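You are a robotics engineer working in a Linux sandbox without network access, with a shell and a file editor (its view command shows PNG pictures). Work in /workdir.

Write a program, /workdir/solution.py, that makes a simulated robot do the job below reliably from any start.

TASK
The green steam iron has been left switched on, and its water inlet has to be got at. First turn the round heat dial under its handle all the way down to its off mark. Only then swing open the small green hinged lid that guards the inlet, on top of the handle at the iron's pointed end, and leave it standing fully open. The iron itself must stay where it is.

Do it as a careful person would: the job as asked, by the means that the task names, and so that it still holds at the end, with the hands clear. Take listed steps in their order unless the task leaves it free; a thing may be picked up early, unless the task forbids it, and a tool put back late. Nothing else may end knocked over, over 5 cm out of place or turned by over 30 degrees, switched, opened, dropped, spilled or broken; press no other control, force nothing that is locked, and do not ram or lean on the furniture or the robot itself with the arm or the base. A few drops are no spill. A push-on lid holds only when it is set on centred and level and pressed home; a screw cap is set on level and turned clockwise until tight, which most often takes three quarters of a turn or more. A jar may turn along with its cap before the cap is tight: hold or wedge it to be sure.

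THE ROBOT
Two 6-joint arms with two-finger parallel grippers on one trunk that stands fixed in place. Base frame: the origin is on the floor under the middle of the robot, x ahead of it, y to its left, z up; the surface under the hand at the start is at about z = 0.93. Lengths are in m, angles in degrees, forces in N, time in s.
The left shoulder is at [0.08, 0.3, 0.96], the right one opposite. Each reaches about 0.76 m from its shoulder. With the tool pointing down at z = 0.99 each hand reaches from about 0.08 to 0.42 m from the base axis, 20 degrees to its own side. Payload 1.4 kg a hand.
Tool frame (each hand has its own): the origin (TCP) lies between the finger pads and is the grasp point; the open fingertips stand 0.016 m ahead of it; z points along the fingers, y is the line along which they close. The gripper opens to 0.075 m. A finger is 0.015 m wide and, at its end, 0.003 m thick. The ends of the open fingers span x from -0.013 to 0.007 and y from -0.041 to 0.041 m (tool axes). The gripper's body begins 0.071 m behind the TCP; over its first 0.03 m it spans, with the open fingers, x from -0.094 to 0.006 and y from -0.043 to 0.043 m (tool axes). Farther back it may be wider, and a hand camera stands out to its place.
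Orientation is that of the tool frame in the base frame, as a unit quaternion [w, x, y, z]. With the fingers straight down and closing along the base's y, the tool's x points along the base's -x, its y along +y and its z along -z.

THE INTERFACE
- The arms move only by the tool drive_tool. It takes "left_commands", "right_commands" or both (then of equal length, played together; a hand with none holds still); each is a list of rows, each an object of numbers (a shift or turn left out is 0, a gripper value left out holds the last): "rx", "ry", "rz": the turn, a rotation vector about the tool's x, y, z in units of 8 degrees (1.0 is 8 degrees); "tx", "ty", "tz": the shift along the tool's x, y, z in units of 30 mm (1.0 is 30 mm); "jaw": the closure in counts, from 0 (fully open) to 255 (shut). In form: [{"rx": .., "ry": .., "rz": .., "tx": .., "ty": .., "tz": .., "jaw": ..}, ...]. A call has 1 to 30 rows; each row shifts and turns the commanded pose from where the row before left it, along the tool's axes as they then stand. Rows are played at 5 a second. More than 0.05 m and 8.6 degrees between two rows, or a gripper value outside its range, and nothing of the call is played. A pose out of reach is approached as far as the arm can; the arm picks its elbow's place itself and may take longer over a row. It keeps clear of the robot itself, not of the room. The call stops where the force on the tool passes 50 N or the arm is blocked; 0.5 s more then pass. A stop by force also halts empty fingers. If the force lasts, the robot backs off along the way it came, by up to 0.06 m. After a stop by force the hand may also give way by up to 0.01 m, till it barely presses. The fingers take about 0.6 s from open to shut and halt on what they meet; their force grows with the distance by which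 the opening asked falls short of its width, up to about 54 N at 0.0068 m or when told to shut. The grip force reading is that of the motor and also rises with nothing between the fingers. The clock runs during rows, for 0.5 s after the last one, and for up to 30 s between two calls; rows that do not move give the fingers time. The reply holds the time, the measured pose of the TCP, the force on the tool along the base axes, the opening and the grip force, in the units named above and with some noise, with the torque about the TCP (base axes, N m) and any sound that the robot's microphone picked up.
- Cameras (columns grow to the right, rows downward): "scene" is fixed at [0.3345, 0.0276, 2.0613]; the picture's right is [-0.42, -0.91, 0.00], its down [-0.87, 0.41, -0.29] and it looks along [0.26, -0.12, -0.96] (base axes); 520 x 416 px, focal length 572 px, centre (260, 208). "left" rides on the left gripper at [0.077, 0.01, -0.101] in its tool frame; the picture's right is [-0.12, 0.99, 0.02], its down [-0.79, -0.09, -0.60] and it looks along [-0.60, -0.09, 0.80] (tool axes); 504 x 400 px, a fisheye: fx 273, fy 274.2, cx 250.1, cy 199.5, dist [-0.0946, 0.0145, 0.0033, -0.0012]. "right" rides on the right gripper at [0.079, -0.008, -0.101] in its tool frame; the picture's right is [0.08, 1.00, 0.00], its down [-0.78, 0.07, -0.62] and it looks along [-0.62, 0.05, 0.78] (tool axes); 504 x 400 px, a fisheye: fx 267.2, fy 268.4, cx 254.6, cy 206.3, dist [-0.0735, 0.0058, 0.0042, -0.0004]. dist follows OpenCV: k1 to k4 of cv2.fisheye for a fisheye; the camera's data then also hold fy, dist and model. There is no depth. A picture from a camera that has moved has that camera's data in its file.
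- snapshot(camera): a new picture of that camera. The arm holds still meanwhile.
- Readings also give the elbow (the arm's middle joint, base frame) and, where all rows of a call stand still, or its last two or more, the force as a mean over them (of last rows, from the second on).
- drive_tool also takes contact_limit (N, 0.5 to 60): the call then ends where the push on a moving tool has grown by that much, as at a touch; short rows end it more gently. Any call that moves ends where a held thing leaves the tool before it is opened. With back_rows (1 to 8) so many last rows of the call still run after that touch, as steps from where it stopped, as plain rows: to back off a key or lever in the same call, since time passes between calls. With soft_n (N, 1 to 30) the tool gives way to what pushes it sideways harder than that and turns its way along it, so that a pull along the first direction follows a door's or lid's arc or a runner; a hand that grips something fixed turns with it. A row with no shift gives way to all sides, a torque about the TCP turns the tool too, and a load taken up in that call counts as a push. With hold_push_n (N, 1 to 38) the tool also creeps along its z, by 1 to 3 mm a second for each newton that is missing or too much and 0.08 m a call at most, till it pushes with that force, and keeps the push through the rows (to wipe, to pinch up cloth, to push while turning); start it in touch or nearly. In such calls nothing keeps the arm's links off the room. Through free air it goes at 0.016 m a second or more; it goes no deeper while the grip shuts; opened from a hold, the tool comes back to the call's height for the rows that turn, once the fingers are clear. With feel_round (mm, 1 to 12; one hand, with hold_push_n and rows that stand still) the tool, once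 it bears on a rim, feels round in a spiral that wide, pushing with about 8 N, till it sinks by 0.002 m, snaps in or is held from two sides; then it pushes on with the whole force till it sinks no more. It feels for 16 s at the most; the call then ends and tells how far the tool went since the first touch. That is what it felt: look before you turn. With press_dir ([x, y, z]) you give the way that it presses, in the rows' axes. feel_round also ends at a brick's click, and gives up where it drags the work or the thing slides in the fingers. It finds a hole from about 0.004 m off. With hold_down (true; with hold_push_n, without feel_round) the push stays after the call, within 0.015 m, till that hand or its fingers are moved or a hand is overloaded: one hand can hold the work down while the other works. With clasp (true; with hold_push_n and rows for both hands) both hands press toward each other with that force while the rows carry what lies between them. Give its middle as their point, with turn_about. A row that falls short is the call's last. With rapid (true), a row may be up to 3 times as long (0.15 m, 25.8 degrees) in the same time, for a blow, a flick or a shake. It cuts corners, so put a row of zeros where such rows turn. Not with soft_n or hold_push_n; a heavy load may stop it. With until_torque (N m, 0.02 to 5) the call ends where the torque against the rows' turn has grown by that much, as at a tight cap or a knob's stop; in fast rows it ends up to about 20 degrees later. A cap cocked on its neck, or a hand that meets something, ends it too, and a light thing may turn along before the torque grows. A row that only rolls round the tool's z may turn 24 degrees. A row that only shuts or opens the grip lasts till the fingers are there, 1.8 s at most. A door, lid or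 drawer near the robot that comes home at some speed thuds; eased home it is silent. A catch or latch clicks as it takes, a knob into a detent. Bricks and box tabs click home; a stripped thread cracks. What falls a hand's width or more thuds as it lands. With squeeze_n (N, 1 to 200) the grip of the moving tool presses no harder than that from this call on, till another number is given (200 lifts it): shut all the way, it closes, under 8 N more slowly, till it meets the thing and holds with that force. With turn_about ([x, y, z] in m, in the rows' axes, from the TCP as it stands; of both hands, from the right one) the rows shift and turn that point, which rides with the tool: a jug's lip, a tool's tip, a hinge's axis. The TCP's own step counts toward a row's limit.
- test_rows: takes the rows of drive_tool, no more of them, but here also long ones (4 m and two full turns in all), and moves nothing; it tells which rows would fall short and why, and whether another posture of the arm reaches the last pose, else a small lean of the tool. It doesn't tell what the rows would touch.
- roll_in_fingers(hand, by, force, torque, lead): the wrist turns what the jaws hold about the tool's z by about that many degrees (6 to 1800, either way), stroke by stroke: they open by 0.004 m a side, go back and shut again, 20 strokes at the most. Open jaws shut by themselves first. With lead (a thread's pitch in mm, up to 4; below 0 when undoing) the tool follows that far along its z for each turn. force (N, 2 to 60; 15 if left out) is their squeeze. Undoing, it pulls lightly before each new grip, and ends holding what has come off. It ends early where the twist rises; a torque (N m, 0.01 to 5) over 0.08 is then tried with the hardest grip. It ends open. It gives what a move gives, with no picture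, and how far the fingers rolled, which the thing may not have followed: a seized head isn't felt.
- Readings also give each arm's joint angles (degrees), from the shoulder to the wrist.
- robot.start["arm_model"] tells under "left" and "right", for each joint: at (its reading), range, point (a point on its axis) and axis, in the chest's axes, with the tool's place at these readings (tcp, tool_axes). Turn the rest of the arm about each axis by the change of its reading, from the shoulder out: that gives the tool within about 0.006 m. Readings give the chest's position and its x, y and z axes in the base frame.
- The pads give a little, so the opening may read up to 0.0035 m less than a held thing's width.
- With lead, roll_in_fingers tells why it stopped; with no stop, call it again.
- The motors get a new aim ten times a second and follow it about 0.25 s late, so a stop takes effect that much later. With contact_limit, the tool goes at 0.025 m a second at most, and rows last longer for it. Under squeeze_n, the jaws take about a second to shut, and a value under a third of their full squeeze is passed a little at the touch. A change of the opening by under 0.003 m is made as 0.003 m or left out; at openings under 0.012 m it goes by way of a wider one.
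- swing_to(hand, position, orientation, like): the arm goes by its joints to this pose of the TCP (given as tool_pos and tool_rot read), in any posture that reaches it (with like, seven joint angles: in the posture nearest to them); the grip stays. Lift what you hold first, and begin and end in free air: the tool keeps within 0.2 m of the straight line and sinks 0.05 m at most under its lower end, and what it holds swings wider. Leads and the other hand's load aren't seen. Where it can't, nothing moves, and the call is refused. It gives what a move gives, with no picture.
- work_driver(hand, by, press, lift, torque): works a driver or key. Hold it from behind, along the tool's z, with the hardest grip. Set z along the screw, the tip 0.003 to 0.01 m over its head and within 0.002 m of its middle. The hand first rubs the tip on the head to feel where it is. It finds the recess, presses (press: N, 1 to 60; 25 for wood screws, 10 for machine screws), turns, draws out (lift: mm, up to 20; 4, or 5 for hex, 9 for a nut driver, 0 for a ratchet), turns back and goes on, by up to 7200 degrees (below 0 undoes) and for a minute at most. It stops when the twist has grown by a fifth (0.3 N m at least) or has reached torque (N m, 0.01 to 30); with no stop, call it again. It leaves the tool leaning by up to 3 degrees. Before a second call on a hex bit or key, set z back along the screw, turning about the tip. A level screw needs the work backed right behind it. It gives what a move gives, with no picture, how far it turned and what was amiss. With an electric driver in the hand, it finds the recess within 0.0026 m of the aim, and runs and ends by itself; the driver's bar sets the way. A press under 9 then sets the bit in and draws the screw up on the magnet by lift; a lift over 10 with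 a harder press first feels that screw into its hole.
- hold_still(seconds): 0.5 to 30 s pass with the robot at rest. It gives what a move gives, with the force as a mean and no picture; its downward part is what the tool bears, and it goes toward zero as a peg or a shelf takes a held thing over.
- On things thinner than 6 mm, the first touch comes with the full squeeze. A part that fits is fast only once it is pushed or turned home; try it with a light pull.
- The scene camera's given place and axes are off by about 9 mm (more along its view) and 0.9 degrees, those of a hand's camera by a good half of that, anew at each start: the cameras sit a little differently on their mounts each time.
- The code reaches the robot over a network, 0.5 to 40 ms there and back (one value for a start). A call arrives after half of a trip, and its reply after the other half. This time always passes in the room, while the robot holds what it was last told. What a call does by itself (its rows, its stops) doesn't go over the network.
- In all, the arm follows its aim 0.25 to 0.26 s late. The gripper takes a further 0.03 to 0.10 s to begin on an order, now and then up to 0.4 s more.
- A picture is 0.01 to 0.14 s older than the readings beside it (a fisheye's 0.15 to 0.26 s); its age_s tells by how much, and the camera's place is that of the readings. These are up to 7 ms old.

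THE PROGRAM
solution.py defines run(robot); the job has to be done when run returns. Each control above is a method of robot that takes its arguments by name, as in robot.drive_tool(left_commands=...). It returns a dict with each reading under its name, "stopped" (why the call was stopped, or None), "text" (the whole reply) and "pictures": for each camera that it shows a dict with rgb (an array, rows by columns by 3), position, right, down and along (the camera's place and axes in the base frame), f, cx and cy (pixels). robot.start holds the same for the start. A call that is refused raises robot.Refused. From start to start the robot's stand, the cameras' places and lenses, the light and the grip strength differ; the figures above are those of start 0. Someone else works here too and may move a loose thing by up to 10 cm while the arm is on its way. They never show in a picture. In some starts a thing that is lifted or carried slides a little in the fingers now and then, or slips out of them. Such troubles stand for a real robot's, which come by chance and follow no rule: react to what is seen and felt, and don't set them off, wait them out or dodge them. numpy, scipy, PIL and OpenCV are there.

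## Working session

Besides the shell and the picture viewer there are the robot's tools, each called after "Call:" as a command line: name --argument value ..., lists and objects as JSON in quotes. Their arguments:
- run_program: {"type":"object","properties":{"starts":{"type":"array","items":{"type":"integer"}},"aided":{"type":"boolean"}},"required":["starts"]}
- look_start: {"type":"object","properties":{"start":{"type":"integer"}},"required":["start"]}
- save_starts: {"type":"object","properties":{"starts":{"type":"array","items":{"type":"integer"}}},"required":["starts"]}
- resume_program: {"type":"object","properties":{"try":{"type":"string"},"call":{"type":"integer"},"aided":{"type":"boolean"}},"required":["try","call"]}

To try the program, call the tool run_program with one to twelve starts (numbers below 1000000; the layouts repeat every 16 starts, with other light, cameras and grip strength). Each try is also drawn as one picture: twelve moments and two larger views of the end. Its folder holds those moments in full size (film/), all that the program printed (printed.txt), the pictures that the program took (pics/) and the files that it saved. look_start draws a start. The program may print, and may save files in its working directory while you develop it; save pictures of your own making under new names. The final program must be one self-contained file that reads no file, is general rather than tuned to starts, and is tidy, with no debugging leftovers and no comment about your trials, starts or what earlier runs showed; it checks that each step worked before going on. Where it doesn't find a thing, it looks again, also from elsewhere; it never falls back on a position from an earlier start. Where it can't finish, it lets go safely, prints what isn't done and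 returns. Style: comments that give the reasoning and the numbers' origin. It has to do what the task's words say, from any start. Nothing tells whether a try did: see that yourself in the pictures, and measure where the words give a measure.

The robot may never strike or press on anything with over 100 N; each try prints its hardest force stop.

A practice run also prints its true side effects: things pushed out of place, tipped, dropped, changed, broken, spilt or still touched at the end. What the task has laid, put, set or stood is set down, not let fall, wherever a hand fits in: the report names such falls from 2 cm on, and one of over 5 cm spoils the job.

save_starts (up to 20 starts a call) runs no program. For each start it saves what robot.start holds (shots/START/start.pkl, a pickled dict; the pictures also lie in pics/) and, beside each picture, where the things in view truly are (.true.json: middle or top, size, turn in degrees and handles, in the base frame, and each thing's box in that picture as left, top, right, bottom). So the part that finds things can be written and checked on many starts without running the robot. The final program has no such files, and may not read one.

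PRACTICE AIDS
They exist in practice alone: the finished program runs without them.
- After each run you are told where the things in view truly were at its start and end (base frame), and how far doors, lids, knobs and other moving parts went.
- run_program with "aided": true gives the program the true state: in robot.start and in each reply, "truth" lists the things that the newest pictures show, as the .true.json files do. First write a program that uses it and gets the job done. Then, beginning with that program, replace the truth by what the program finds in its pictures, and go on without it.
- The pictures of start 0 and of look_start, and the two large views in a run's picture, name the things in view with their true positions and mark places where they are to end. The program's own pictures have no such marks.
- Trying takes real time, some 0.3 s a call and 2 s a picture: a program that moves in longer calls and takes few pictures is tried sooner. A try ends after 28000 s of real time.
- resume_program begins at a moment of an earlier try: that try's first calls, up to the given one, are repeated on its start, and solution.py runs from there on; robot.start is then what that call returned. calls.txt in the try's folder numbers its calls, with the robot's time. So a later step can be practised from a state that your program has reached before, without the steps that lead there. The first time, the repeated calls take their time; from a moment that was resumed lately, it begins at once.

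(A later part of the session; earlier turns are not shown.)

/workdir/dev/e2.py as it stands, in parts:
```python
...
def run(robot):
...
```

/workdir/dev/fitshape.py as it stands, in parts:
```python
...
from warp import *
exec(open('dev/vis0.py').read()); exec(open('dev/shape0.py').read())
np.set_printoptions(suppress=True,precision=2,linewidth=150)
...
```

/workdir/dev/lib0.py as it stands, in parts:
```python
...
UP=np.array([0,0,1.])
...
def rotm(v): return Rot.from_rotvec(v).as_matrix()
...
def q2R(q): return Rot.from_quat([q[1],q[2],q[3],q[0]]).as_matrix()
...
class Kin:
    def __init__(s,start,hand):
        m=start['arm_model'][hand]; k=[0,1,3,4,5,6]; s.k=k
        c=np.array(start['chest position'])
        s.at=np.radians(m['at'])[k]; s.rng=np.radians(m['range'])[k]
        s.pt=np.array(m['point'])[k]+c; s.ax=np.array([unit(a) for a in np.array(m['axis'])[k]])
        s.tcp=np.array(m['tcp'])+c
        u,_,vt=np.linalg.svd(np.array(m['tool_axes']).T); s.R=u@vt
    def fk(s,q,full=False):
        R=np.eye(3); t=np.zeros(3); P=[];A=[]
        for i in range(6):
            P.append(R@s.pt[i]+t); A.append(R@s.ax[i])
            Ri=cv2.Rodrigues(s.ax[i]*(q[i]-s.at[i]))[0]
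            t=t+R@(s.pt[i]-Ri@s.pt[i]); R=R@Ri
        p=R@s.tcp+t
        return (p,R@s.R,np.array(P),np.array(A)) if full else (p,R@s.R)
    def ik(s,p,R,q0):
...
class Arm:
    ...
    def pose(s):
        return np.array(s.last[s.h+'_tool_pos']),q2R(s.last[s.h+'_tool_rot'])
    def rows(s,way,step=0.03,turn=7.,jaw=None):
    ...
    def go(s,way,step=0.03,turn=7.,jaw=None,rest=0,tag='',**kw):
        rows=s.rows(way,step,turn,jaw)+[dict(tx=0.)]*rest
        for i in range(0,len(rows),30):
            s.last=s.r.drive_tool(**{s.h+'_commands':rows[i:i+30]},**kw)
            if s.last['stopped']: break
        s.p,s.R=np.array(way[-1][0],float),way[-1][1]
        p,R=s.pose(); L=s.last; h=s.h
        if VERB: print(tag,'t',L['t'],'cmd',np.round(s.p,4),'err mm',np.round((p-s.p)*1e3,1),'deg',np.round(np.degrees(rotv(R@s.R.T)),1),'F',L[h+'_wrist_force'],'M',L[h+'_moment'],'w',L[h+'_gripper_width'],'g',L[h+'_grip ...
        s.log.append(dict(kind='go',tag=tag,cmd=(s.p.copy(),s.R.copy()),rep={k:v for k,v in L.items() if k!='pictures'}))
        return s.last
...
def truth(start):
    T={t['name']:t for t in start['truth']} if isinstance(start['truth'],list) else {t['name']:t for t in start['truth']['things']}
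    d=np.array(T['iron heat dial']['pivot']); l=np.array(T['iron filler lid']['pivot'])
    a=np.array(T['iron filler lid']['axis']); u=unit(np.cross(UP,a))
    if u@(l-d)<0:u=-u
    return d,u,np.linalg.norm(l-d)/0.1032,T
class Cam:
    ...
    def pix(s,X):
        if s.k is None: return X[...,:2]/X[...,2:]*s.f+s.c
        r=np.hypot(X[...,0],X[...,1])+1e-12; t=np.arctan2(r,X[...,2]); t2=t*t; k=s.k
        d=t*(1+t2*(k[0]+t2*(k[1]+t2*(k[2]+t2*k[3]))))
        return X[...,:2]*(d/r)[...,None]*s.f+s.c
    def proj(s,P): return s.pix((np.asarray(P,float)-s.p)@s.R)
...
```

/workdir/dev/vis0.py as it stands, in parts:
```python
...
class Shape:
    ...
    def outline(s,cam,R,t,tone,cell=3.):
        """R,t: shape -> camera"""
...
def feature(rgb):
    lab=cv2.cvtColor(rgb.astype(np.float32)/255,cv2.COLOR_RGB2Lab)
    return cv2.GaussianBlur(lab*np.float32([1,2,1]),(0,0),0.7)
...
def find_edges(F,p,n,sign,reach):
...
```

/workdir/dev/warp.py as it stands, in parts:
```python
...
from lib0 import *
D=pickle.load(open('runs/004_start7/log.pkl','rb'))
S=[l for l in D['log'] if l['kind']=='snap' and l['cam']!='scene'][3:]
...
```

View /workdir/m1.png

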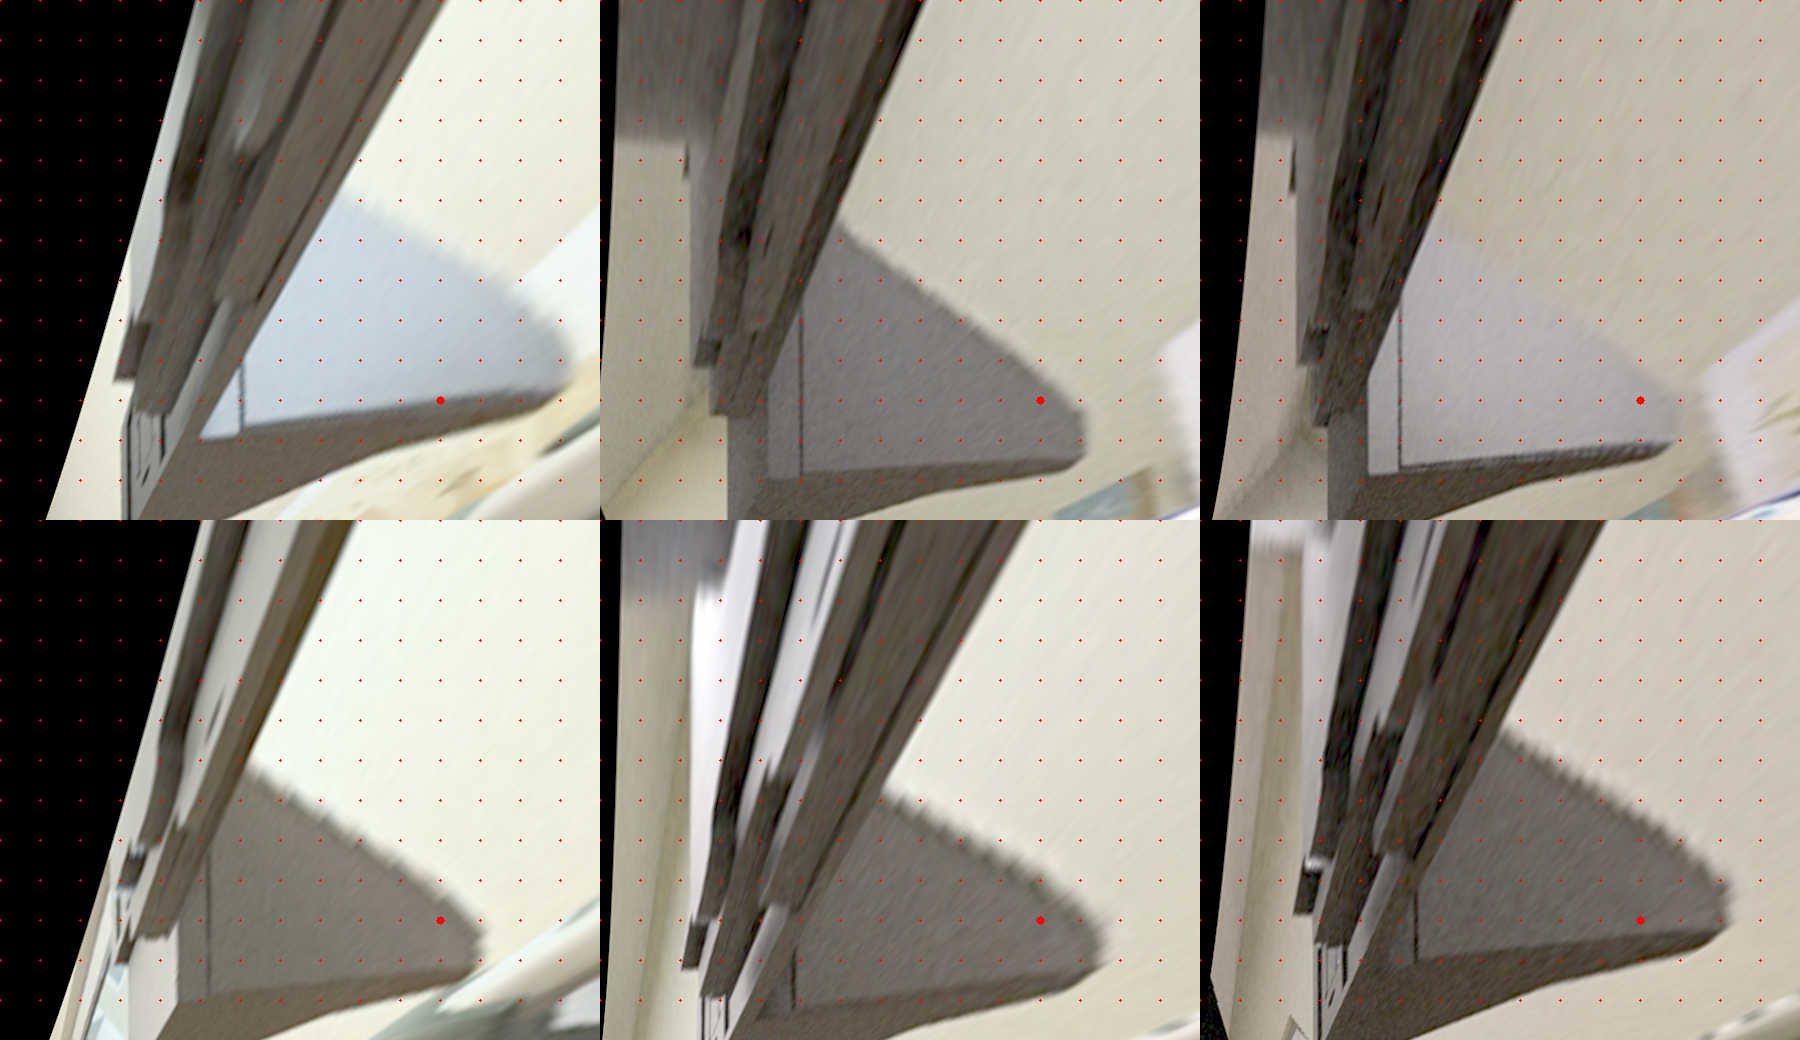

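```bash
cd /workdir && cat > dev/fitfinger.py <<'E'
import sys; sys.path.insert(0,'dev')
from lib0 import *
exec(open('dev/vis0.py').read())
np.set_printoptions(suppress=True,precision=2,linewidth=150)
# z, x_lo, x_hi, y_in, y_out
x0=np.array([(16,-2,3.5,0,1.8),(12,-8,6.3,0,2.8),(-8,-22,6.3,0,7),(-52,-51,6.3,2,21.5),(-66,-60,6.3,2.7,21.5)],float)
sig=np.full(x0.shape,2.); sig[0,0]=.001; sig[1:,2]=.001; sig[-1,0]=.001; sig[:2,3]=.2; sig[2:4,0]=5; sig[2:,1]=5;sig[2:,4]=5; sig[1,0]=.001
def grids(x,gap):
    zs=np.linspace(0,1,1)
    s=np.vstack([x[i]+(x[i+1]-x[i])*np.linspace(0,1,n,endpoint=False)[:,None] for i,n in enumerate((4,14,30,8))]+[x[-1:]])
    z,xl,xh,yi,yo=s.T; out=[]
    for side in(1,-1):
        g=np.stack([np.c_[xh,yi,z],np.c_[xh,yo,z],np.c_[xl,yo,z],np.c_[xl,yi,z]],1)/1000
        g[...,1]=(g[...,1]+gap/2)*side
        out.append(np.concatenate([np.repeat(g[:1].mean(1,keepdims=True),4,1),g,np.repeat(g[-1:].mean(1,keepdims=True),4,1)]))
    return out
views=[]
for k,(r,h) in enumerate((('004_start7','right'),('004_start4','left'),('004_start9','left'))):
    D=pickle.load(open(f'runs/{r}/log.pkl','rb'))
    for l in [l for l in D['log'] if l['kind']=='snap'][:4]:
        c=Cam(l['rep']['pictures'][h]); p=np.array(l['prev'][h+'_tool_pos']); R=q2R(l['prev'][h+'_tool_rot'])
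        views.append((k,c,R.T@c.R,R.T@(c.p-p),l['prev'][h+'_gripper_width'],feature(c.rgb)))
nm=3; m=np.zeros((nm,6)); x=x0.copy(); tone=np.array([0,0])
def pose(v,mm): 
    Rc=rotm(mm[:3])@v[2]; return Rc.T,-Rc.T@(v[3]+mm[3:])
for it,reach in enumerate([20,20,16,16,12,12,10,8,8,6,6,5,4,4,3,3,3,3,2.5,2.5,2.5]):
    free=np.where(sig.ravel()>.01)[0]; npar=len(free)+6*nm; H=np.zeros((npar,npar)); b=np.zeros(npar); allr=[];O=[]
    for v in views:
        k,c=v[:2]; sh=Shape(grids(x,v[4])); R,t=pose(v,m[k]); o=sh.outline(c,R,t,tone); ok=(o['P'][:,2]>-.06)&(o['P'][:,2]+.75*o['P'][:,0]>-.06)
        o={a:w[ok] for a,w in o.items() if a!='ids'}; off,w=find_edges(v[5],o['p'],o['n'],o['sign'],reach); o['off']=off;o['w']=w;O.append(o)
        J=[]
        for j in free:
            V=np.vstack([g.reshape(-1,3) for g in grids(x+.01*np.eye(x.size)[j].reshape(x.shape),v[4])]); P=V[o['e']].mean(1)
            J.append(((c.pix(P@R.T+t)-o['p'])*o['n']).sum(1)/.01)
        for j in range(6):
            R2,t2=pose(v,m[k]+1e-6*np.eye(6)[j]); J.append(((c.pix(o['P']@R2.T+t2)-o['p'])*o['n']).sum(1)/1e-6)
        J=np.array(J).T; idx=np.r_[np.arange(len(free)),len(free)+6*k+np.arange(6)]; ww=w/(1+(off/(reach/3))**2)**2
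        H[np.ix_(idx,idx)]+=J.T@(J*ww[:,None]); b[idx]+=J.T@(ww*off); allr+=list(np.abs(off[w>.5]))
    ps=np.r_[sig.ravel()[free]*(.03 if it<4 else 1),np.tile([.003]*3+[.003]*3,nm)]; cur=np.r_[(x-x0).ravel()[free],m.ravel()]
    d=np.linalg.solve(H+np.diag(1/ps**2),b-cur/ps**2); x.ravel()[free]+=d[:len(free)]; m+=d[len(free):].reshape(-1,6)
print(len(allr),np.percentile(allr,[50,80,90])); print(x); print(np.degrees(m[:,:3]),m[:,3:]*1e3)
ims=[]
for i in (0,4,8,3,7,11):
    im=cv2.resize((255*(views[i][1].rgb[:,:,::-1]/255)**.6).astype(np.uint8),None,fx=2,fy=2,interpolation=cv2.INTER_CUBIC); o=O[i]
    for p,f,w in zip(o['p'],o['off'],o['w']): cv2.circle(im,tuple(int(round(v)) for v in p*2+.5),1,(255,0,0) if w<.3 else (0,255,0) if abs(f)<.8 else (0,0,255),-1)
    mm=(o['p'].min(0)+o['p'].max(0)); ims.append(cv2.getRectSubPix(im,(660,400),tuple(np.round(mm)+.5)))
cv2.imwrite('m0.png',np.vstack([np.hstack(ims[:3]),np.hstack(ims[3:])]))
E
python3 dev/fitfinger.py
```

```text
1569 [0.35 0.78 1.15]
[[ 16.    -3.46   1.53   0.1    2.17]
 [ 12.   -10.65   6.3   -0.12   1.7 ]
 [-13.66 -33.84   6.3    0.96   6.25]
 [-52.95 -57.6    6.3    1.94  22.63]
 [-66.   -60.     6.3    2.7   23.46]]
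[[ 0.01  0.03 -0.09]
 [-0.45 -0.03 -0.04]
 [ 0.11 -0.01  0.16]] [[-1.49 -3.48 -4.22]
 [-9.34 -0.51  2.55]
 [-2.61  2.42  0.48]]
```

View /workdir/m0.png

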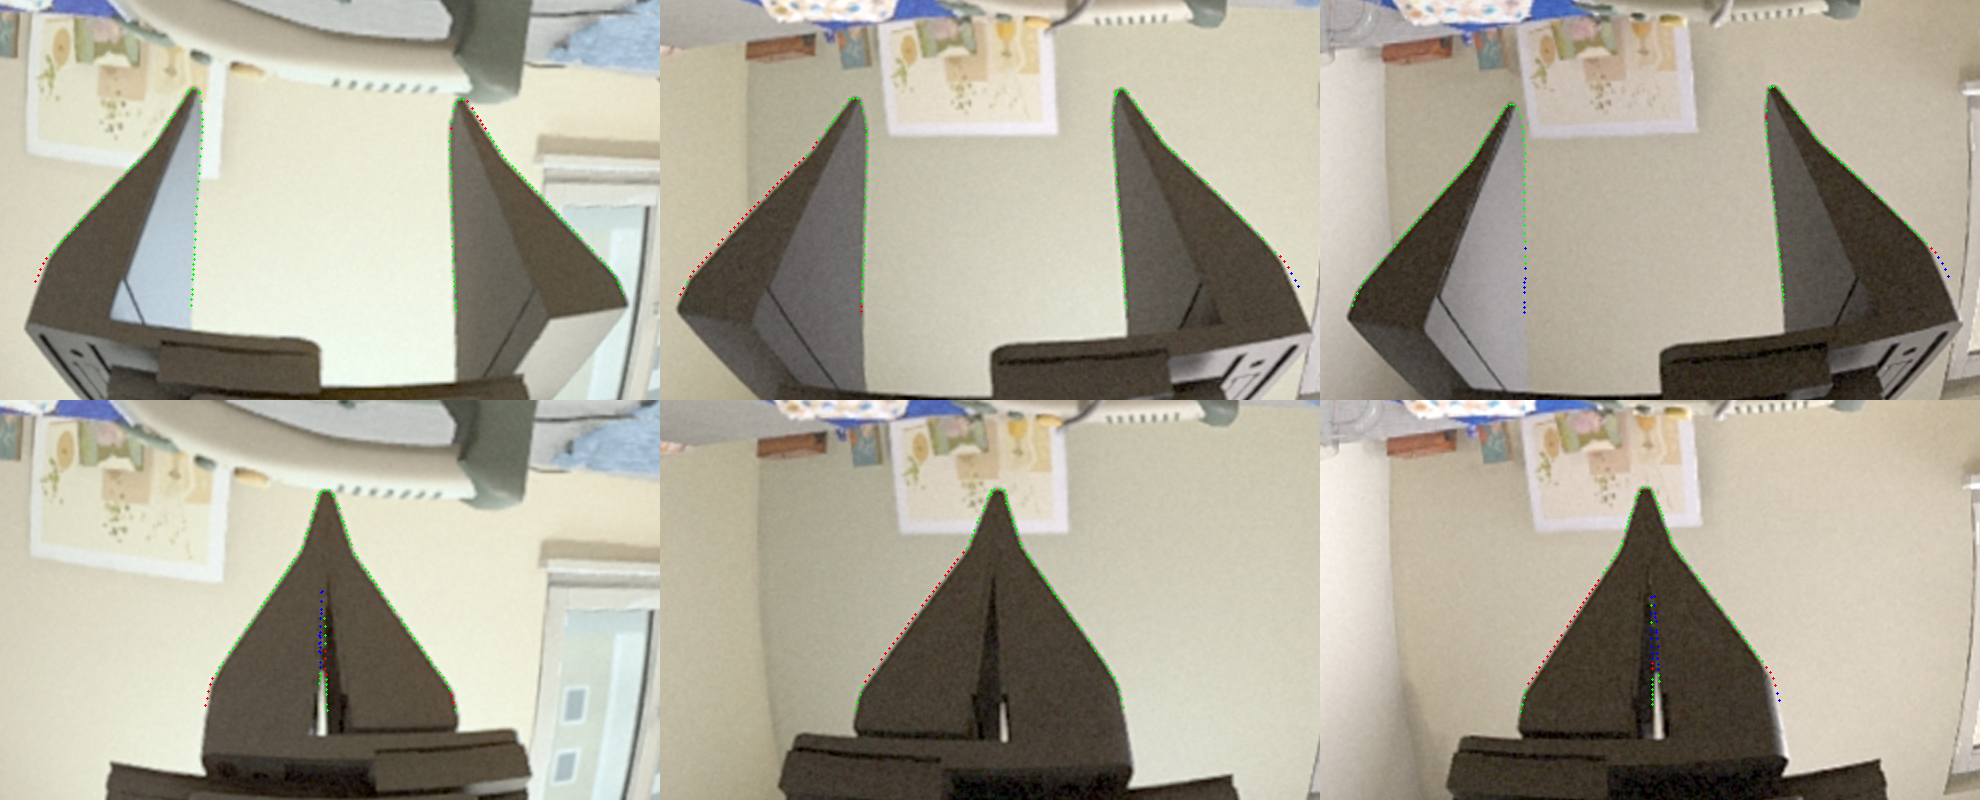

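```bash
cd /workdir && cat > dev/fric.py <<'E'
import sys; sys.path.insert(0,'dev')
from lib0 import *
np.set_printoptions(suppress=True,precision=2,linewidth=170)
for r,h in (('004_start7','right'),('003_start7','right'),('004_start4','left'),('004_start9','left')):
    D=pickle.load(open(f'runs/{r}/log.pkl','rb')); K=Kin(D['start'],h); G=[l for l in D['log'] if l['kind']=='go']
    Q=[];E=[];fe=[]
    for l in G:
        q=np.radians(l['rep'][h+'_joint angles'])[K.k]; p=np.array(l['rep'][h+'_tool_pos']); fe.append(K.fk(q)[0]-p)
        qm,_=K.ik(p,q2R(l['rep'][h+'_tool_rot']),q); qc,_=K.ik(*l['cmd'],q); Q.append(np.degrees(qc)); E.append(np.degrees(qm-qc))
    Q=np.array(Q);E=np.array(E)[1:]; dq=np.diff(Q,axis=0)
    print(r,'fk err',np.mean(fe,0)*1e3,np.std(fe,0)*1e3)
    for j in range(6):
        a=E[dq[:,j]>2,j]; b=E[dq[:,j]<-2,j]
        print('  j',j,'pos',np.percentile(a,[25,50,75]),'neg',np.percentile(b,[25,50,75]))
E
python3 dev/fric.py
python3 - <<'E'
import sys; sys.path.insert(0,'dev')
from lib0 import *
import json
np.set_printoptions(suppress=True,precision=0,linewidth=170)
for s in range(20):
    d=pickle.load(open(f'shots/{s}/start.pkl','rb')); d['truth']=json.load(open(f'shots/{s}/pics/000_scene.true.json'))
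    c,u,sc,T=truth(d); n=np.cross(UP,u); cam=Cam(d['pictures']['scene']); lab=cv2.cvtColor(cam.rgb.astype(np.float32)/255,cv2.COLOR_RGB2Lab)
    b=T['iron heat dial']['box']; x,y=(b[0]+b[2])//2,(b[1]+b[3])//2; r=(b[2]-b[0]); pt=lab[y-r:y+r,x-r:x+r].reshape(-1,3); pt=pt[pt[:,0]<np.percentile(pt[:,0],35)]
    print(s,np.median(pt,0),np.median(lab.reshape(-1,3),0),cam.proj(c)-[x,y])
E
```

```text
004_start7 fk err [-0.    0.12  0.18] [0.24 0.15 0.29]
  j 0 pos [-0.44 -0.3  -0.23] neg [-0.07 -0.    0.05]
  j 1 pos [-0.82 -0.64 -0.39] neg [0.53 0.7  0.82]
  j 2 pos [-0.59 -0.38 -0.33] neg [0.29 0.46 0.73]
  j 3 pos [-0.59 -0.34 -0.09] neg [0.47 0.62 0.78]
  j 4 pos [-0.56 -0.5  -0.32] neg [0.05 0.18 0.38]
  j 5 pos [-0.43 -0.33 -0.24] neg [0.15 0.3  0.46]
003_start7 fk err [-0.06  0.11  0.14] [0.27 0.17 0.24]
  j 0 pos [-0.32 -0.17 -0.16] neg [-0.11 -0.03  0.05]
  j 1 pos [-0.86 -0.58 -0.49] neg [0.29 0.52 0.64]
  j 2 pos [-0.3  -0.12  0.18] neg [0.71 0.83 1.16]
  j 3 pos [-0.62 -0.41 -0.33] neg [0.4  0.65 0.8 ]
  j 4 pos [-0.53 -0.3  -0.22] neg [0.07 0.41 0.47]
  j 5 pos [-0.21 -0.1   0.03] neg [0.2  0.32 0.37]
004_start4 fk err [ 0.03  0.13 -0.01] [0.21 0.23 0.26]
  j 0 pos [-0.07  0.06  0.07] neg [0.26 0.3  0.31]
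  j 1 pos [-0.74 -0.68 -0.65] neg [0.06 0.49 0.51]
  j 2 pos [-0.41 -0.36 -0.3 ] neg [0.75 0.81 1.  ]
  j 3 pos [-0.67 -0.57 -0.48] neg [0.47 0.65 0.75]
  j 4 pos [-0.37 -0.32 -0.26] neg [-0.19 -0.06  0.19]
  j 5 pos [-0.43 -0.42 -0.39] neg [0.3  0.4  0.44]
004_start9 fk err [ 0.24  0.2  -0.12] [0.19 0.29 0.4 ]
  j 0 pos [-0.2  -0.19 -0.02] neg [0.22 0.26 0.28]
  j 1 pos [-1.07 -0.79 -0.65] neg [0.31 0.41 0.56]
  j 2 pos [-0.56 -0.43 -0.3 ] neg [0.58 0.61 0.74]
  j 3 pos [-0.55 -0.3  -0.24] neg [0.59 0.93 1.1 ]
  j 4 pos [-0.38 -0.27  0.07] neg [-0.2  -0.2   0.05]
  j 5 pos [-0.34 -0.29 -0.24] neg [0.18 0.28 0.38]
0 [36. -7.  9.] [62. -1. 11.] [-10. -20.]
1 [33. -1.  9.] [56.  8.  9.] [-0. -8.]
2 [21. -3.  7.] [48.  3. 14.] [ 1. -4.]
3 [22. -5.  5.] [47. -2. 10.] [-1. -4.]
4 [28. -2. 10.] [56.  6. 15.] [ 6. -9.]
5 [21. -5.  8.] [44.  0. 14.] [2. 2.]
6 [30. -6. 10.] [57.  3. 15.] [  3. -10.]
7 [34. -2.  9.] [52.  7. 19.] [1. 2.]
8 [30. -3.  9.] [47.  6.  7.] [-6.  9.]
9 [26. -4.  4.] [49.  3.  9.] [-5. -1.]
10 [40. -4. 12.] [61.  5. 14.] [4. 6.]
11 [25. -5.  8.] [38.  3. 11.] [ 2. -7.]
12 [26. -7.  5.] [43. -0.  4.] [ -1. -14.]
13 [29. -4.  9.] [47.  3. 17.] [  4. -11.]
14 [26. -6. 10.] [38.  1. 14.] [-7.  1.]
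15 [34. -3. 10.] [57.  8. 13.] [ -0. -12.]
16 [32. -3. 13.] [47.  5. 12.] [-1.  9.]
17 [30. -7.  8.] [51. -0. 11.] [ -1. -12.]
18 [18. -2.  7.] [46.  4. 12.] [4. 1.]
19 [ 40. -10.   7.] [65. -3. 13.] [-3. -1.]
```

```bash
mkdir -p /workdir/src && cd /workdir && cat > src/a_vision.py <<'E'
import cv2
import numpy as np
from scipy.interpolate import PchipInterpolator
from scipy.optimize import least_squares
from scipy.spatial.transform import Rotation

MM = 0.001
DEG = np.pi / 180


class Unfinished(Exception):
    """A step cannot be completed; the message says why."""


# ---------------------------------------------------------------------------
# Poses are 4 x 4 matrices.
# ---------------------------------------------------------------------------

def pose(shift=(0, 0, 0), turn=(0, 0, 0)):
    out = np.eye(4)
    out[:3, :3] = cv2.Rodrigues(np.array(turn, float))[0]
    out[:3, 3] = shift
    return out


def pose_from_axes(origin, axes):
    out = pose(origin)
    u, _, vt = np.linalg.svd(np.array(axes, float).T)   # the given axes are rounded
    out[:3, :3] = u @ vt
    return out


def inverse(frame):
    return np.linalg.inv(frame)


def apply(frame, points):
    return np.asarray(points, float) @ frame[:3, :3].T + frame[:3, 3]


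def difference(a, b):
    """The shift and the turn, in a's axes, that take pose a to pose b."""
    step = inverse(a) @ b
    return np.r_[step[:3, 3], Rotation.from_matrix(step[:3, :3]).as_rotvec()]


def unit(vectors):
    return vectors / (np.linalg.norm(vectors, axis=-1, keepdims=True) + 1e-15)


def pointing(place, heading, pitch, roll):
    """A tool pose from its compass heading, its dip below level and its roll (degrees).
    At no roll the fingers close sideways and the camera hangs below them."""
    return (pose(place, (0, 0, heading * DEG)) @ pose(turn=(0, (90 + pitch) * DEG, 0))
            @ pose(turn=(0, 0, roll * DEG)))


# ---------------------------------------------------------------------------
# Pictures
# ---------------------------------------------------------------------------

class View:
    """A picture with its lens, and the means to find edges in it."""

    def __init__(self, picture):
        self.frame = pose_from_axes(picture["position"],
                                    [picture[k] for k in ("right", "down", "along")])
        self.focal = np.array([picture["f"], picture.get("fy", picture["f"])])
        self.centre = np.array([picture["cx"], picture["cy"]])
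        fisheye = picture.get("model") == "fisheye"
        self.bend = np.r_[picture["dist"][::-1], 1] if fisheye else None
        self.lab = cv2.cvtColor(np.float32(picture["rgb"]) / 255, cv2.COLOR_RGB2Lab)
        # Green against red counts double: it parts the iron from wood and from beige.
        self.colour = cv2.GaussianBlur(self.lab * np.float32([1, 2, 1]), (0, 0), 0.7)
        self.usable = np.zeros(self.lab.shape[:2], np.uint8)
        self.usable[4:-4, 4:-4] = 1
        if fisheye:     # its corners are black from about one focal length outwards
            rows, columns = np.indices(self.usable.shape)
            self.usable[np.hypot(columns - self.centre[0], rows - self.centre[1])
                        > 0.95 * self.focal[0]] = 0
        self._edge_maps = None

    def pixels(self, points):
        """Where points given in the camera's frame appear."""
        if self.bend is None:
            return points[..., :2] / points[..., 2:] * self.focal + self.centre
        radius = np.hypot(points[..., 0], points[..., 1]) + 1e-12
        angle = np.arctan2(radius, points[..., 2])
        stretch = angle * np.polyval(self.bend, np.minimum(angle, 1.3) ** 2) / radius
        return points[..., :2] * stretch[..., None] * self.focal + self.centre

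    def ray(self, pixel):
        """The direction, in the camera's frame, that a pixel looks in."""
        flat = (np.asarray(pixel, float) - self.centre) / self.focal
        if self.bend is None:
            return unit(np.r_[flat, 1])
        angle = radius = np.linalg.norm(flat)
        for _ in range(10):
            angle = radius / np.polyval(self.bend, min(angle, 1.3) ** 2)
        return np.r_[unit(flat) * np.sin(angle), np.cos(angle)]

    def sample(self, image, pixels):
        pixels = np.float32(pixels)
        grid = pixels if pixels.ndim == 3 else pixels[None]
        values = cv2.remap(image, grid[..., 0], grid[..., 1], cv2.INTER_LINEAR,
                           borderMode=cv2.BORDER_REPLICATE)
        return values if pixels.ndim == 3 else values[0]

    def edge_maps(self):
        """For eight directions: how much more edge runs that way than across it (half size)."""
        if self._edge_maps is None:
            dx, dy = (cv2.Sobel(self.colour, -1, *order, scale=0.25) for order in ((1, 0), (0, 1)))
            maps = []
            for angle in np.arange(8) * np.pi / 8:
                step = np.linalg.norm(dx * np.cos(angle) + dy * np.sin(angle), axis=2)
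                across = np.linalg.norm(dy * np.cos(angle) - dx * np.sin(angle), axis=2)
                edge = np.float32(np.maximum(step - 1.5 * across, 0) / (step + 8))
                maps.append(cv2.GaussianBlur(cv2.dilate(edge, np.ones((3, 3))), (0, 0), 1)[::2, ::2])
            self._edge_maps = np.array(maps)
        return self._edge_maps

    def nearest_edges(self, outline, reach):
        """For each outline point: how far out along its normal an edge lies, and its weight."""
        steps = np.arange(-reach - 1, reach + 1.01, 0.5)
        line = outline.pixel[:, None] + steps[None, :, None] * outline.normal[:, None]
        along = outline.normal[:, None, ::-1] * [1.2, -1.2]
        colour = sum(self.sample(self.colour, line + k * along) for k in (-1, 0, 1)) / 3
        change, steps = colour[:, 4:] - colour[:, :-4], steps[2:-2]
        size = np.linalg.norm(change, axis=2)
        # Leaving a dark part, the picture should get lighter or redder.
        trust = np.where(outline.sense[:, None] * (change[..., 0] + change[..., 1]) < 0, 0.35, 1)
        peak = np.zeros(size.shape, bool)
        peak[:, 1:-1] = (size[:, 1:-1] >= size[:, :-2]) & (size[:, 1:-1] > size[:, 2:])
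        merit = peak * trust * size / (size + 8) * np.exp(-(steps / reach) ** 2)
        i, k = np.arange(len(size)), merit.argmax(1).clip(1, len(steps) - 2)
        before, top, after = size[i, k - 1], size[i, k], size[i, k + 1]
        offset = steps[k] + 0.25 * np.clip((before - after) / (before - 2 * top + after - 1e-9), -1, 1)
        # Grain makes steps of about 2 Lab units; from 10 on an edge is certain.
        return offset, peak[i, k] * trust[i, k] * np.clip((top - 2) / 8, 0, 1)


# ---------------------------------------------------------------------------
# Shapes, and matching their outlines to pictures
# ---------------------------------------------------------------------------

DARK, BEIGE, AMBER = range(3)


class Outline:
    """Visible outline points: on the shape, in the picture, their outward normals there,
    the part they belong to and whether it gets lighter (1) or darker (-1) outwards."""

    def __init__(self, *columns):
        self.columns = columns
        self.point, self.pixel, self.normal, self.part, self.sense = columns

    def __getitem__(self, chosen):
        return Outline(*(column[chosen] for column in self.columns))

    def __len__(self):
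        return len(self.point)


class Shape:
    """A solid made of parts, each a tone and a stack of rings of points (mm)."""

    def __init__(self, parts):
        corners, faces, edges, part = [], [], [], []
        for number, (_, rings) in enumerate(parts):
            caps = np.repeat(rings[[0, -1]].mean(1, keepdims=True), rings.shape[1], 1)
            grid = np.concatenate([caps[:1], rings, caps[1:]]) * MM
            here = np.arange(grid[..., 0].size).reshape(grid.shape[:2]) + len(corners)
            beside = np.roll(here, -1, 1)
            face = here[:-1] - len(corners) + len(faces)
            corners.extend(grid.reshape(-1, 3))
            faces.extend(np.stack([here[:-1], beside[:-1], beside[1:], here[1:]], -1).reshape(-1, 4))
            # An edge is its two corners and the two faces that meet in it.
            edges.extend(np.stack([beside[:-1], beside[1:], face, np.roll(face, -1, 1)], -1).reshape(-1, 4))
            edges.extend(np.stack([here[1:-1], beside[1:-1], face[:-1], face[1:]], -1).reshape(-1, 4))
            part.extend([number] * face.size)
        self.corners, self.faces, self.edges, self.part = map(np.array, (corners, faces, edges, part))
        self.tone = np.array([tone for tone, _ in parts])[self.part]
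        quad = self.corners[self.faces]
        self.middle = quad.mean(1)
        area = np.cross(quad[:, 2] - quad[:, 0], quad[:, 3] - quad[:, 1])
        outwards = np.sign(np.bincount(self.part, (area * self.middle).sum(1)))
        self.normal = unit(area) * outwards[self.part, None]

    def outline(self, view, placed):
        """The outline that view would show, with the shape at `placed` in the camera's frame."""
        eye = inverse(placed)[:3, 3]
        depth = np.linalg.norm(self.middle - eye, axis=1)
        away = ((self.middle - eye) * self.normal).sum(1) / depth
        # Paint the face numbers far to near, at double size, to learn what hides what.
        height, width = view.usable.shape
        painted = np.full((2 * height, 2 * width), -1, np.int32)
        quads = np.int32(np.round(view.pixels(apply(placed, self.corners)) * 16))[self.faces]
        front = np.flatnonzero(away < 0)
        for face in front[np.argsort(-depth[front])]:
            cv2.fillConvexPoly(painted, quads[face], int(face), shift=3)

        a, b, left, right = self.edges[(away[self.edges[:, 2]] < 0) != (away[self.edges[:, 3]] < 0)].T
        point = (self.corners[a] + self.corners[b]) / 2
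        out = unit(self.normal[left] * abs(away[right, None]) + self.normal[right] * abs(away[left, None]))
        pixel = view.pixels(apply(placed, point))
        normal = unit(view.pixels(apply(placed, point + 1e-4 * out)) - pixel)

        def face_at(distance):
            column, row = np.int32(np.round(2 * (pixel + distance * normal))).T
            return painted[row.clip(0, 2 * height - 1), column.clip(0, 2 * width - 1)]

        inner, outer = face_at(-0.8), face_at(1.2)
        stands_out = ((depth[outer] > np.linalg.norm(point - eye, axis=1) - 2 * MM)
                      & (self.tone[outer] != self.tone[left]))
        column, row = np.int32(pixel).T
        seen = ((inner >= 0) & (self.part[inner] == self.part[left]) & ((outer < 0) | stands_out)
                & (view.usable[row.clip(0, height - 1), column.clip(0, width - 1)] > 0)
                & (abs(normal).sum(1) > 0.5))
        sense = np.where(outer < 0, self.tone[left] == DARK, np.sign(self.tone[outer] - self.tone[left]))
        found = Outline(point, pixel, normal, self.part[left], sense)[seen]
        cells = np.c_[found.pixel // 3, np.round(found.normal)]     # one point in 3 px is enough
        return found[np.unique(cells, axis=0, return_index=True)[1]]


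def search(view, shape, guesses, reach):
    """Slide each guess's outline up to `reach` px about the picture.
    Returns (score, pose) of each guess's best place, the best first."""
    half = int(reach) // 2
    maps = np.pad(view.edge_maps(), ((0, 0), (half, half + 1), (half, half + 1)))
    results = []
    for placed in guesses:
        outline = shape.outline(view, placed)
        if len(outline) < 30:
            continue
        ways = np.int32(np.round(np.arctan2(outline.normal[:, 1], outline.normal[:, 0]) * 8 / np.pi)) % 8
        score = sum(maps[way, row:row + 2 * half + 1, column:column + 2 * half + 1]
                    for way, (column, row) in zip(ways, np.int32(np.round(outline.pixel / 2))))
        row, column = np.unravel_index(score.argmax(), score.shape)
        middle = outline.pixel.mean(0)
        swing = np.cross(view.ray(middle), view.ray(middle + 2 * np.array([column - half, row - half])))
        results.append((score.max() / (len(outline) + 20), pose(turn=swing) @ placed))
    return sorted(results, key=lambda result: -result[0])


def pixel_rates(view, outline, placed, motions):
    """How fast the outline points move along their normals for each given motion of them."""
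    return np.stack([((view.pixels(apply(placed, outline.point + 1e-6 * motion)) - outline.pixel)
                      * outline.normal).sum(1) / 1e-6 for motion in motions], 1)


def fit(sightings, placed, doubt, reaches=(8, 6, 4, 3, 3, 2.5, 2.5)):
    """Pull a pose onto the edges of (view, shape) pairs that share it.
    `doubt` (m, rad) is how far off the pose may be, `reaches` the px searched in each round.
    Returns the share of the outline that lies on edges, the pose and its covariance."""
    first, stiffness = placed, np.diag(np.repeat(doubt, 3) ** -2.0)
    for reach in reaches:
        firmness, pull, hits = stiffness.copy(), stiffness @ difference(placed, first), []
        for view, shape in sightings:
            outline = shape.outline(view, placed)
            if len(outline) < 30:
                return 0.0, first, inverse(stiffness)
            offset, weight = view.nearest_edges(outline, reach)
            rates = pixel_rates(view, outline, placed,
                                [*np.eye(3), *(np.cross(axis, outline.point) for axis in np.eye(3))])
            hits.extend(weight * (abs(offset) < 1.2))
            weight = weight / (1 + (3 * offset / reach) ** 2) ** 2
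            firmness += rates.T @ (rates * weight[:, None])
            pull += rates.T @ (weight * offset)
        step = np.linalg.solve(firmness, pull)
        placed = placed @ pose(step[:3], step[3:])
    return float(np.mean(hits)), placed, inverse(firmness)


E
cat > src/b_models.py <<'E'
# ---------------------------------------------------------------------------
# The iron and the fingers, as measured in close pictures from many sides
# ---------------------------------------------------------------------------

# The iron's frame: origin under the dial's middle, x towards the pointed end, z up.
# Sizes are mm on an iron 315 mm long; the size of the one at hand is measured in the run.
# A part is its squareness (2 is round) and its cross sections: middle (x, z), half axis
# within the iron's middle plane (x, z) and half width.
SEAM_Z = -52.2      # where the green body ends above the sole
BODY = 2.95, [(x, SEAM_Z, 0, height, width) for x, height, width in (
    (-137.7, 33.9, 66.9), (-120, 41.5, 71), (-100, 46.1, 71.1), (-40, 51.9, 65.6), (20, 51.4, 59.2),
    (60, 50.6, 53.3), (100, 49.4, 42.3), (130, 41, 26.9), (155, 23.3, 13.1), (174, 4.3, 2.5))]
HANDLE = 3.05, [(-95.1, 46.9, 0.9, 17.5, 19.6), (-49.6, 51.9, 0.2, 15, 18.1), (-6.1, 52.6, 5.9, 15.2, 18.5),
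                (41.3, 43.8, -0.2, 15.7, 22.9), (72.2, 37.3, 0.8, 19.3, 21.6), (104.1, 24, 6.8, 16, 22.2),
                (129.1, 2.5, 7.7, 12, 21.1), (145.8, -24.2, 7, 9.6, 15.9), (167.5, -45.8, 1.5, 1.9, 6.5)]
REAR_POST = 5, [(-104.3, -25, 29.9, 0, 32.6), (-104.1, -4.9, 28.2, 0, 32.3), (-108.1, 11, 21.4, 0, 27.6),
                (-102.9, 45, 21.6, 0, 28.4), (-106.4, 62, 15.6, 0, 28.4), (-112.1, 67.6, 9.2, 0, 23.8)]
FRONT_POST = 3, [(91.6, -10, 44.5, 0, 20.6), (91.1, 16, 27.7, 0, 20.7), (81.1, 25.3, 26.9, 0, 18.2)]
STEAM_BUTTON = 2.4, [(40, 62.8, 10.6, -1.5, 11.9), (40.3, 66.7, 10.3, -1, 11.2)]
SPRAY_BUTTON = 2, [(68.8, 57, 7.4, -1.9, 7.7), (70.4, 61.8, 5.6, -1.8, 5.6)]
DIAL_TOP, DIAL_RADIUS = 4.8, 34.0
DIAL = 2, [(0, -1, 34.8, 0, 34.8), (0, DIAL_TOP, DIAL_RADIUS, 0, DIAL_RADIUS)]
# The lid is given from its hinge, as it lies when it is 15 degrees ajar.
HINGE = np.array([89.7, 0, 51.3])
LID = 4, [(0, -0.5, 1.2, 2.7, 12.8), (14.9, -2.5, 0.4, 1.9, 14.2), (32.7, -8.4, 0.5, 2.1, 13.9),
          (41.6, -12.4, 0.7, 1.7, 6.5)]
LID_AS_GIVEN = 15

# A finger's cross sections in the tool frame (mm): z, x from and to, y from and to.
FINGER = [(16, -3.5, 1.5, 0, 2), (12, -10.6, 6.3, 0, 1.8), (-13.7, -33.8, 6.3, 1, 6.3),
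          (-53, -57.6, 6.3, 1.9, 22.6), (-66, -60, 6.3, 2.7, 23.5)]


def rings(part, around, count):
    squareness, sections = part[0], np.array(part[1], float)
    way = np.r_[0, np.cumsum(np.linalg.norm(np.diff(sections[:, :2], axis=0), axis=1))]
    x, z, dx, dz, width = PchipInterpolator(way, sections)(np.linspace(0, way[-1], count)).T[:, :, None]
    angle = np.linspace(0, 2 * np.pi, around, endpoint=False)
    radius = (abs(np.cos(angle)) ** squareness + abs(np.sin(angle)) ** squareness) ** (-1 / squareness)
    a, b = radius * np.cos(angle), radius * np.sin(angle)
    return np.stack([x + dx * a, width * b, z + dz * a], -1)


def lid_frame(opening):
    """The lid's pose on the iron (mm) when it is open by so many degrees."""
    return pose(HINGE, (0, (LID_AS_GIVEN - opening) * DEG, 0))


def iron_shape(opening=LID_AS_GIVEN, fine=2):
    """The whole iron; its part 0 is the lid."""
    body = rings(BODY, 24 * fine, 30 * fine)
    body[..., 2] = np.maximum(body[..., 2], SEAM_Z)
    return Shape([(DARK, apply(lid_frame(opening), rings(LID, 10 * fine, 10 * fine))), (DARK, body),
                  (BEIGE, rings(HANDLE, 12 * fine, 30 * fine)), (DARK, rings(REAR_POST, 14 * fine, 12 * fine)),
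                  (DARK, rings(FRONT_POST, 12 * fine, 5 * fine)), (BEIGE, rings(DIAL, 32 * fine, 2)),
                  (AMBER, rings(STEAM_BUTTON, 12 * fine, 2)), (DARK, rings(SPRAY_BUTTON, 8 * fine, 2))])


def finger_shape(opening):
    z = np.r_[np.arange(16, 12, -1), np.arange(12, -67, -1.5)]
    table = np.array(FINGER, float)[::-1].T
    x0, x1, y0, y1 = (np.interp(z, table[0], column) for column in table[1:])
    finger = np.stack([np.c_[x1, y0, z], np.c_[x1, y1, z], np.c_[x0, y1, z], np.c_[x0, y0, z]], 1)
    finger[..., 1] += opening / 2 / MM
    return Shape([(DARK, finger), (DARK, finger * [1, -1, 1])])


def hide_gripper(view, tool, opening=None):
    """Mark the gripper's body as unusable in a hand picture, and the fingers too if their
    opening is given. `tool` is the tool frame in the camera's."""
    hidden = np.zeros_like(view.usable)
    block = [(x, y, z) for x in (8, -90) for y in np.linspace(-48, 48, 5) for z in (-62, -130)]
    cv2.fillConvexPoly(hidden, cv2.convexHull(np.int32(view.pixels(apply(tool, np.array(block) * MM)))), 1)
    if opening is not None:
        fingers = finger_shape(opening)
        for quad in np.int32(view.pixels(apply(tool, fingers.corners)))[fingers.faces]:
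            cv2.fillConvexPoly(hidden, quad, 1)
    view.usable[cv2.dilate(hidden, np.ones((11, 11))) > 0] = 0


def spot_iron(view):
    """Find the iron in the scene picture. Returns how well it fits, and its pose in the
    camera's frame if it were of the model's size: one picture cannot tell size from distance."""
    light, red, yellow = np.moveaxis(cv2.GaussianBlur(view.lab, (0, 0), 1.2), 2, 0)
    # Under any colour cast the iron is darker and greener than the picture's median, and
    # hardly yellower. An iron-sized patch of that counts, a whole floor of it does not.
    green = np.float32((light < np.median(light) + 5) & (red < np.median(red) - 2.5)
                       & (abs(yellow - np.median(yellow) + 4) < 10))
    patch = cv2.GaussianBlur(green, (0, 0), 14) - 0.8 * cv2.GaussianBlur(green, (0, 0), 45)
    rough, to_camera, found = iron_shape(fine=1), inverse(view.frame), []
    for _ in range(6):
        spot = cv2.minMaxLoc(patch)[3]
        cv2.circle(patch, spot, 45, -1.0, -1)
        ray = view.frame[:3, :3] @ view.ray(spot)
        # Heights from a low table to a high counter, and every heading.
        places = [view.frame[:3, 3] + ray * (z - view.frame[2, 3]) / ray[2] for z in (0.74, 0.84, 0.94, 1.03)]
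        guesses = [to_camera @ pose(place, (0, 0, heading * DEG))
                   for place in places for heading in range(0, 360, 10)]
        for _, placed in search(view, rough, guesses, 40)[:3]:
            for _ in range(2):      # it stands level: take out the tilt that the fit adds
                share, placed, _ = fit([(view, iron_shape())], placed, (0.05, 0.03), (6, 4, 3, 2.5))
                placed = to_camera @ levelled(view.frame @ placed)
            found.append((share, placed))
        if found and max(share for share, _ in found) > SURE_FIT:
            break
    return max(found, key=lambda result: result[0], default=(0.0, None))


def heading_of(frame):
    return np.arctan2(frame[1, 0], frame[0, 0])


def levelled(frame):
    return pose(frame[:3, 3], (0, 0, heading_of(frame)))


def resized(placed, size):
    """The pose of an iron of another size that looks the same from the camera."""
    out = placed.copy()
    out[:3, 3] *= size
    return out


SURE_FIT = 0.62


E
cat > dev/t_scene.py <<'E'
import sys,pickle,json,time,glob
exec(open('src/a_vision.py').read()+open('src/b_models.py').read())
np.set_printoptions(suppress=True,precision=3,linewidth=170)
for s in sys.argv[1:]:
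    d=pickle.load(open(f'shots/{s}/start.pkl','rb')); T={t['name']:t for t in json.load(open(f'shots/{s}/pics/000_scene.true.json'))['things']}
    c=np.array(T['iron heat dial']['pivot']); l=np.array(T['iron filler lid']['handles'][0]); sc=np.linalg.norm(l-c)/0.1365
    v=View(d['pictures']['scene']); t=time.time(); sh,P=spot_iron(v); W=v.frame@resized(P,sc)
    print(s,'share %.2f'%sh,'sc %.3f'%sc,'err',W[:3,3]-c,'yaw %.1f'%((np.degrees(heading_of(W)-np.arctan2(*(l-c)[1::-1]))+180)%360-180),'t %.1f'%(time.time()-t),flush=True)
E
python3 dev/t_scene.py $(seq 0 19)
```

```text
0 share 0.69 sc 0.989 err [-0.017 -0.011 -0.034] yaw -1.1 t 0.8
1 share 0.87 sc 0.912 err [ 0.002  0.002 -0.015] yaw 0.2 t 0.7
2 share 0.88 sc 0.969 err [ 0.005  0.002 -0.002] yaw -0.8 t 1.1
3 share 0.84 sc 0.962 err [-0.006 -0.005  0.015] yaw -1.1 t 0.7
4 share 0.91 sc 0.884 err [-0.011  0.007  0.007] yaw -1.2 t 0.8
5 share 0.86 sc 0.894 err [0.016 0.006 0.003] yaw -1.1 t 0.8
6 share 0.87 sc 0.976 err [-0.012  0.01  -0.007] yaw -1.0 t 0.7
7 share 0.89 sc 1.000 err [0.009 0.    0.023] yaw -0.7 t 1.2
8 share 0.74 sc 0.965 err [-0.007 -0.019  0.02 ] yaw -0.8 t 1.4
9 share 0.84 sc 0.883 err [ 0.015 -0.014 -0.02 ] yaw -2.1 t 0.8
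10 share 0.88 sc 0.903 err [ 0.023 -0.004  0.014] yaw -0.2 t 0.8
11 share 0.91 sc 0.992 err [ 0.001  0.007 -0.013] yaw -0.1 t 0.7
12 share 0.85 sc 0.906 err [-0.01   0.018 -0.008] yaw -0.4 t 0.7
13 share 0.92 sc 0.978 err [-0.013 -0.007 -0.007] yaw 0.0 t 0.7
14 share 0.91 sc 0.973 err [-0.002 -0.015  0.007] yaw -0.4 t 0.7
15 share 0.91 sc 1.000 err [-0.001  0.001 -0.011] yaw 0.2 t 1.1
16 share 0.35 sc 0.989 err [ 0.02   0.006 -0.034] yaw -0.6 t 3.4
17 share 0.87 sc 0.912 err [-0.011 -0.014 -0.009] yaw -0.5 t 1.2
18 share 0.83 sc 0.969 err [0.015 0.009 0.005] yaw -0.5 t 0.7
19 share 0.87 sc 0.962 err [ 0.003 -0.01   0.027] yaw 0.5 t 0.8
```

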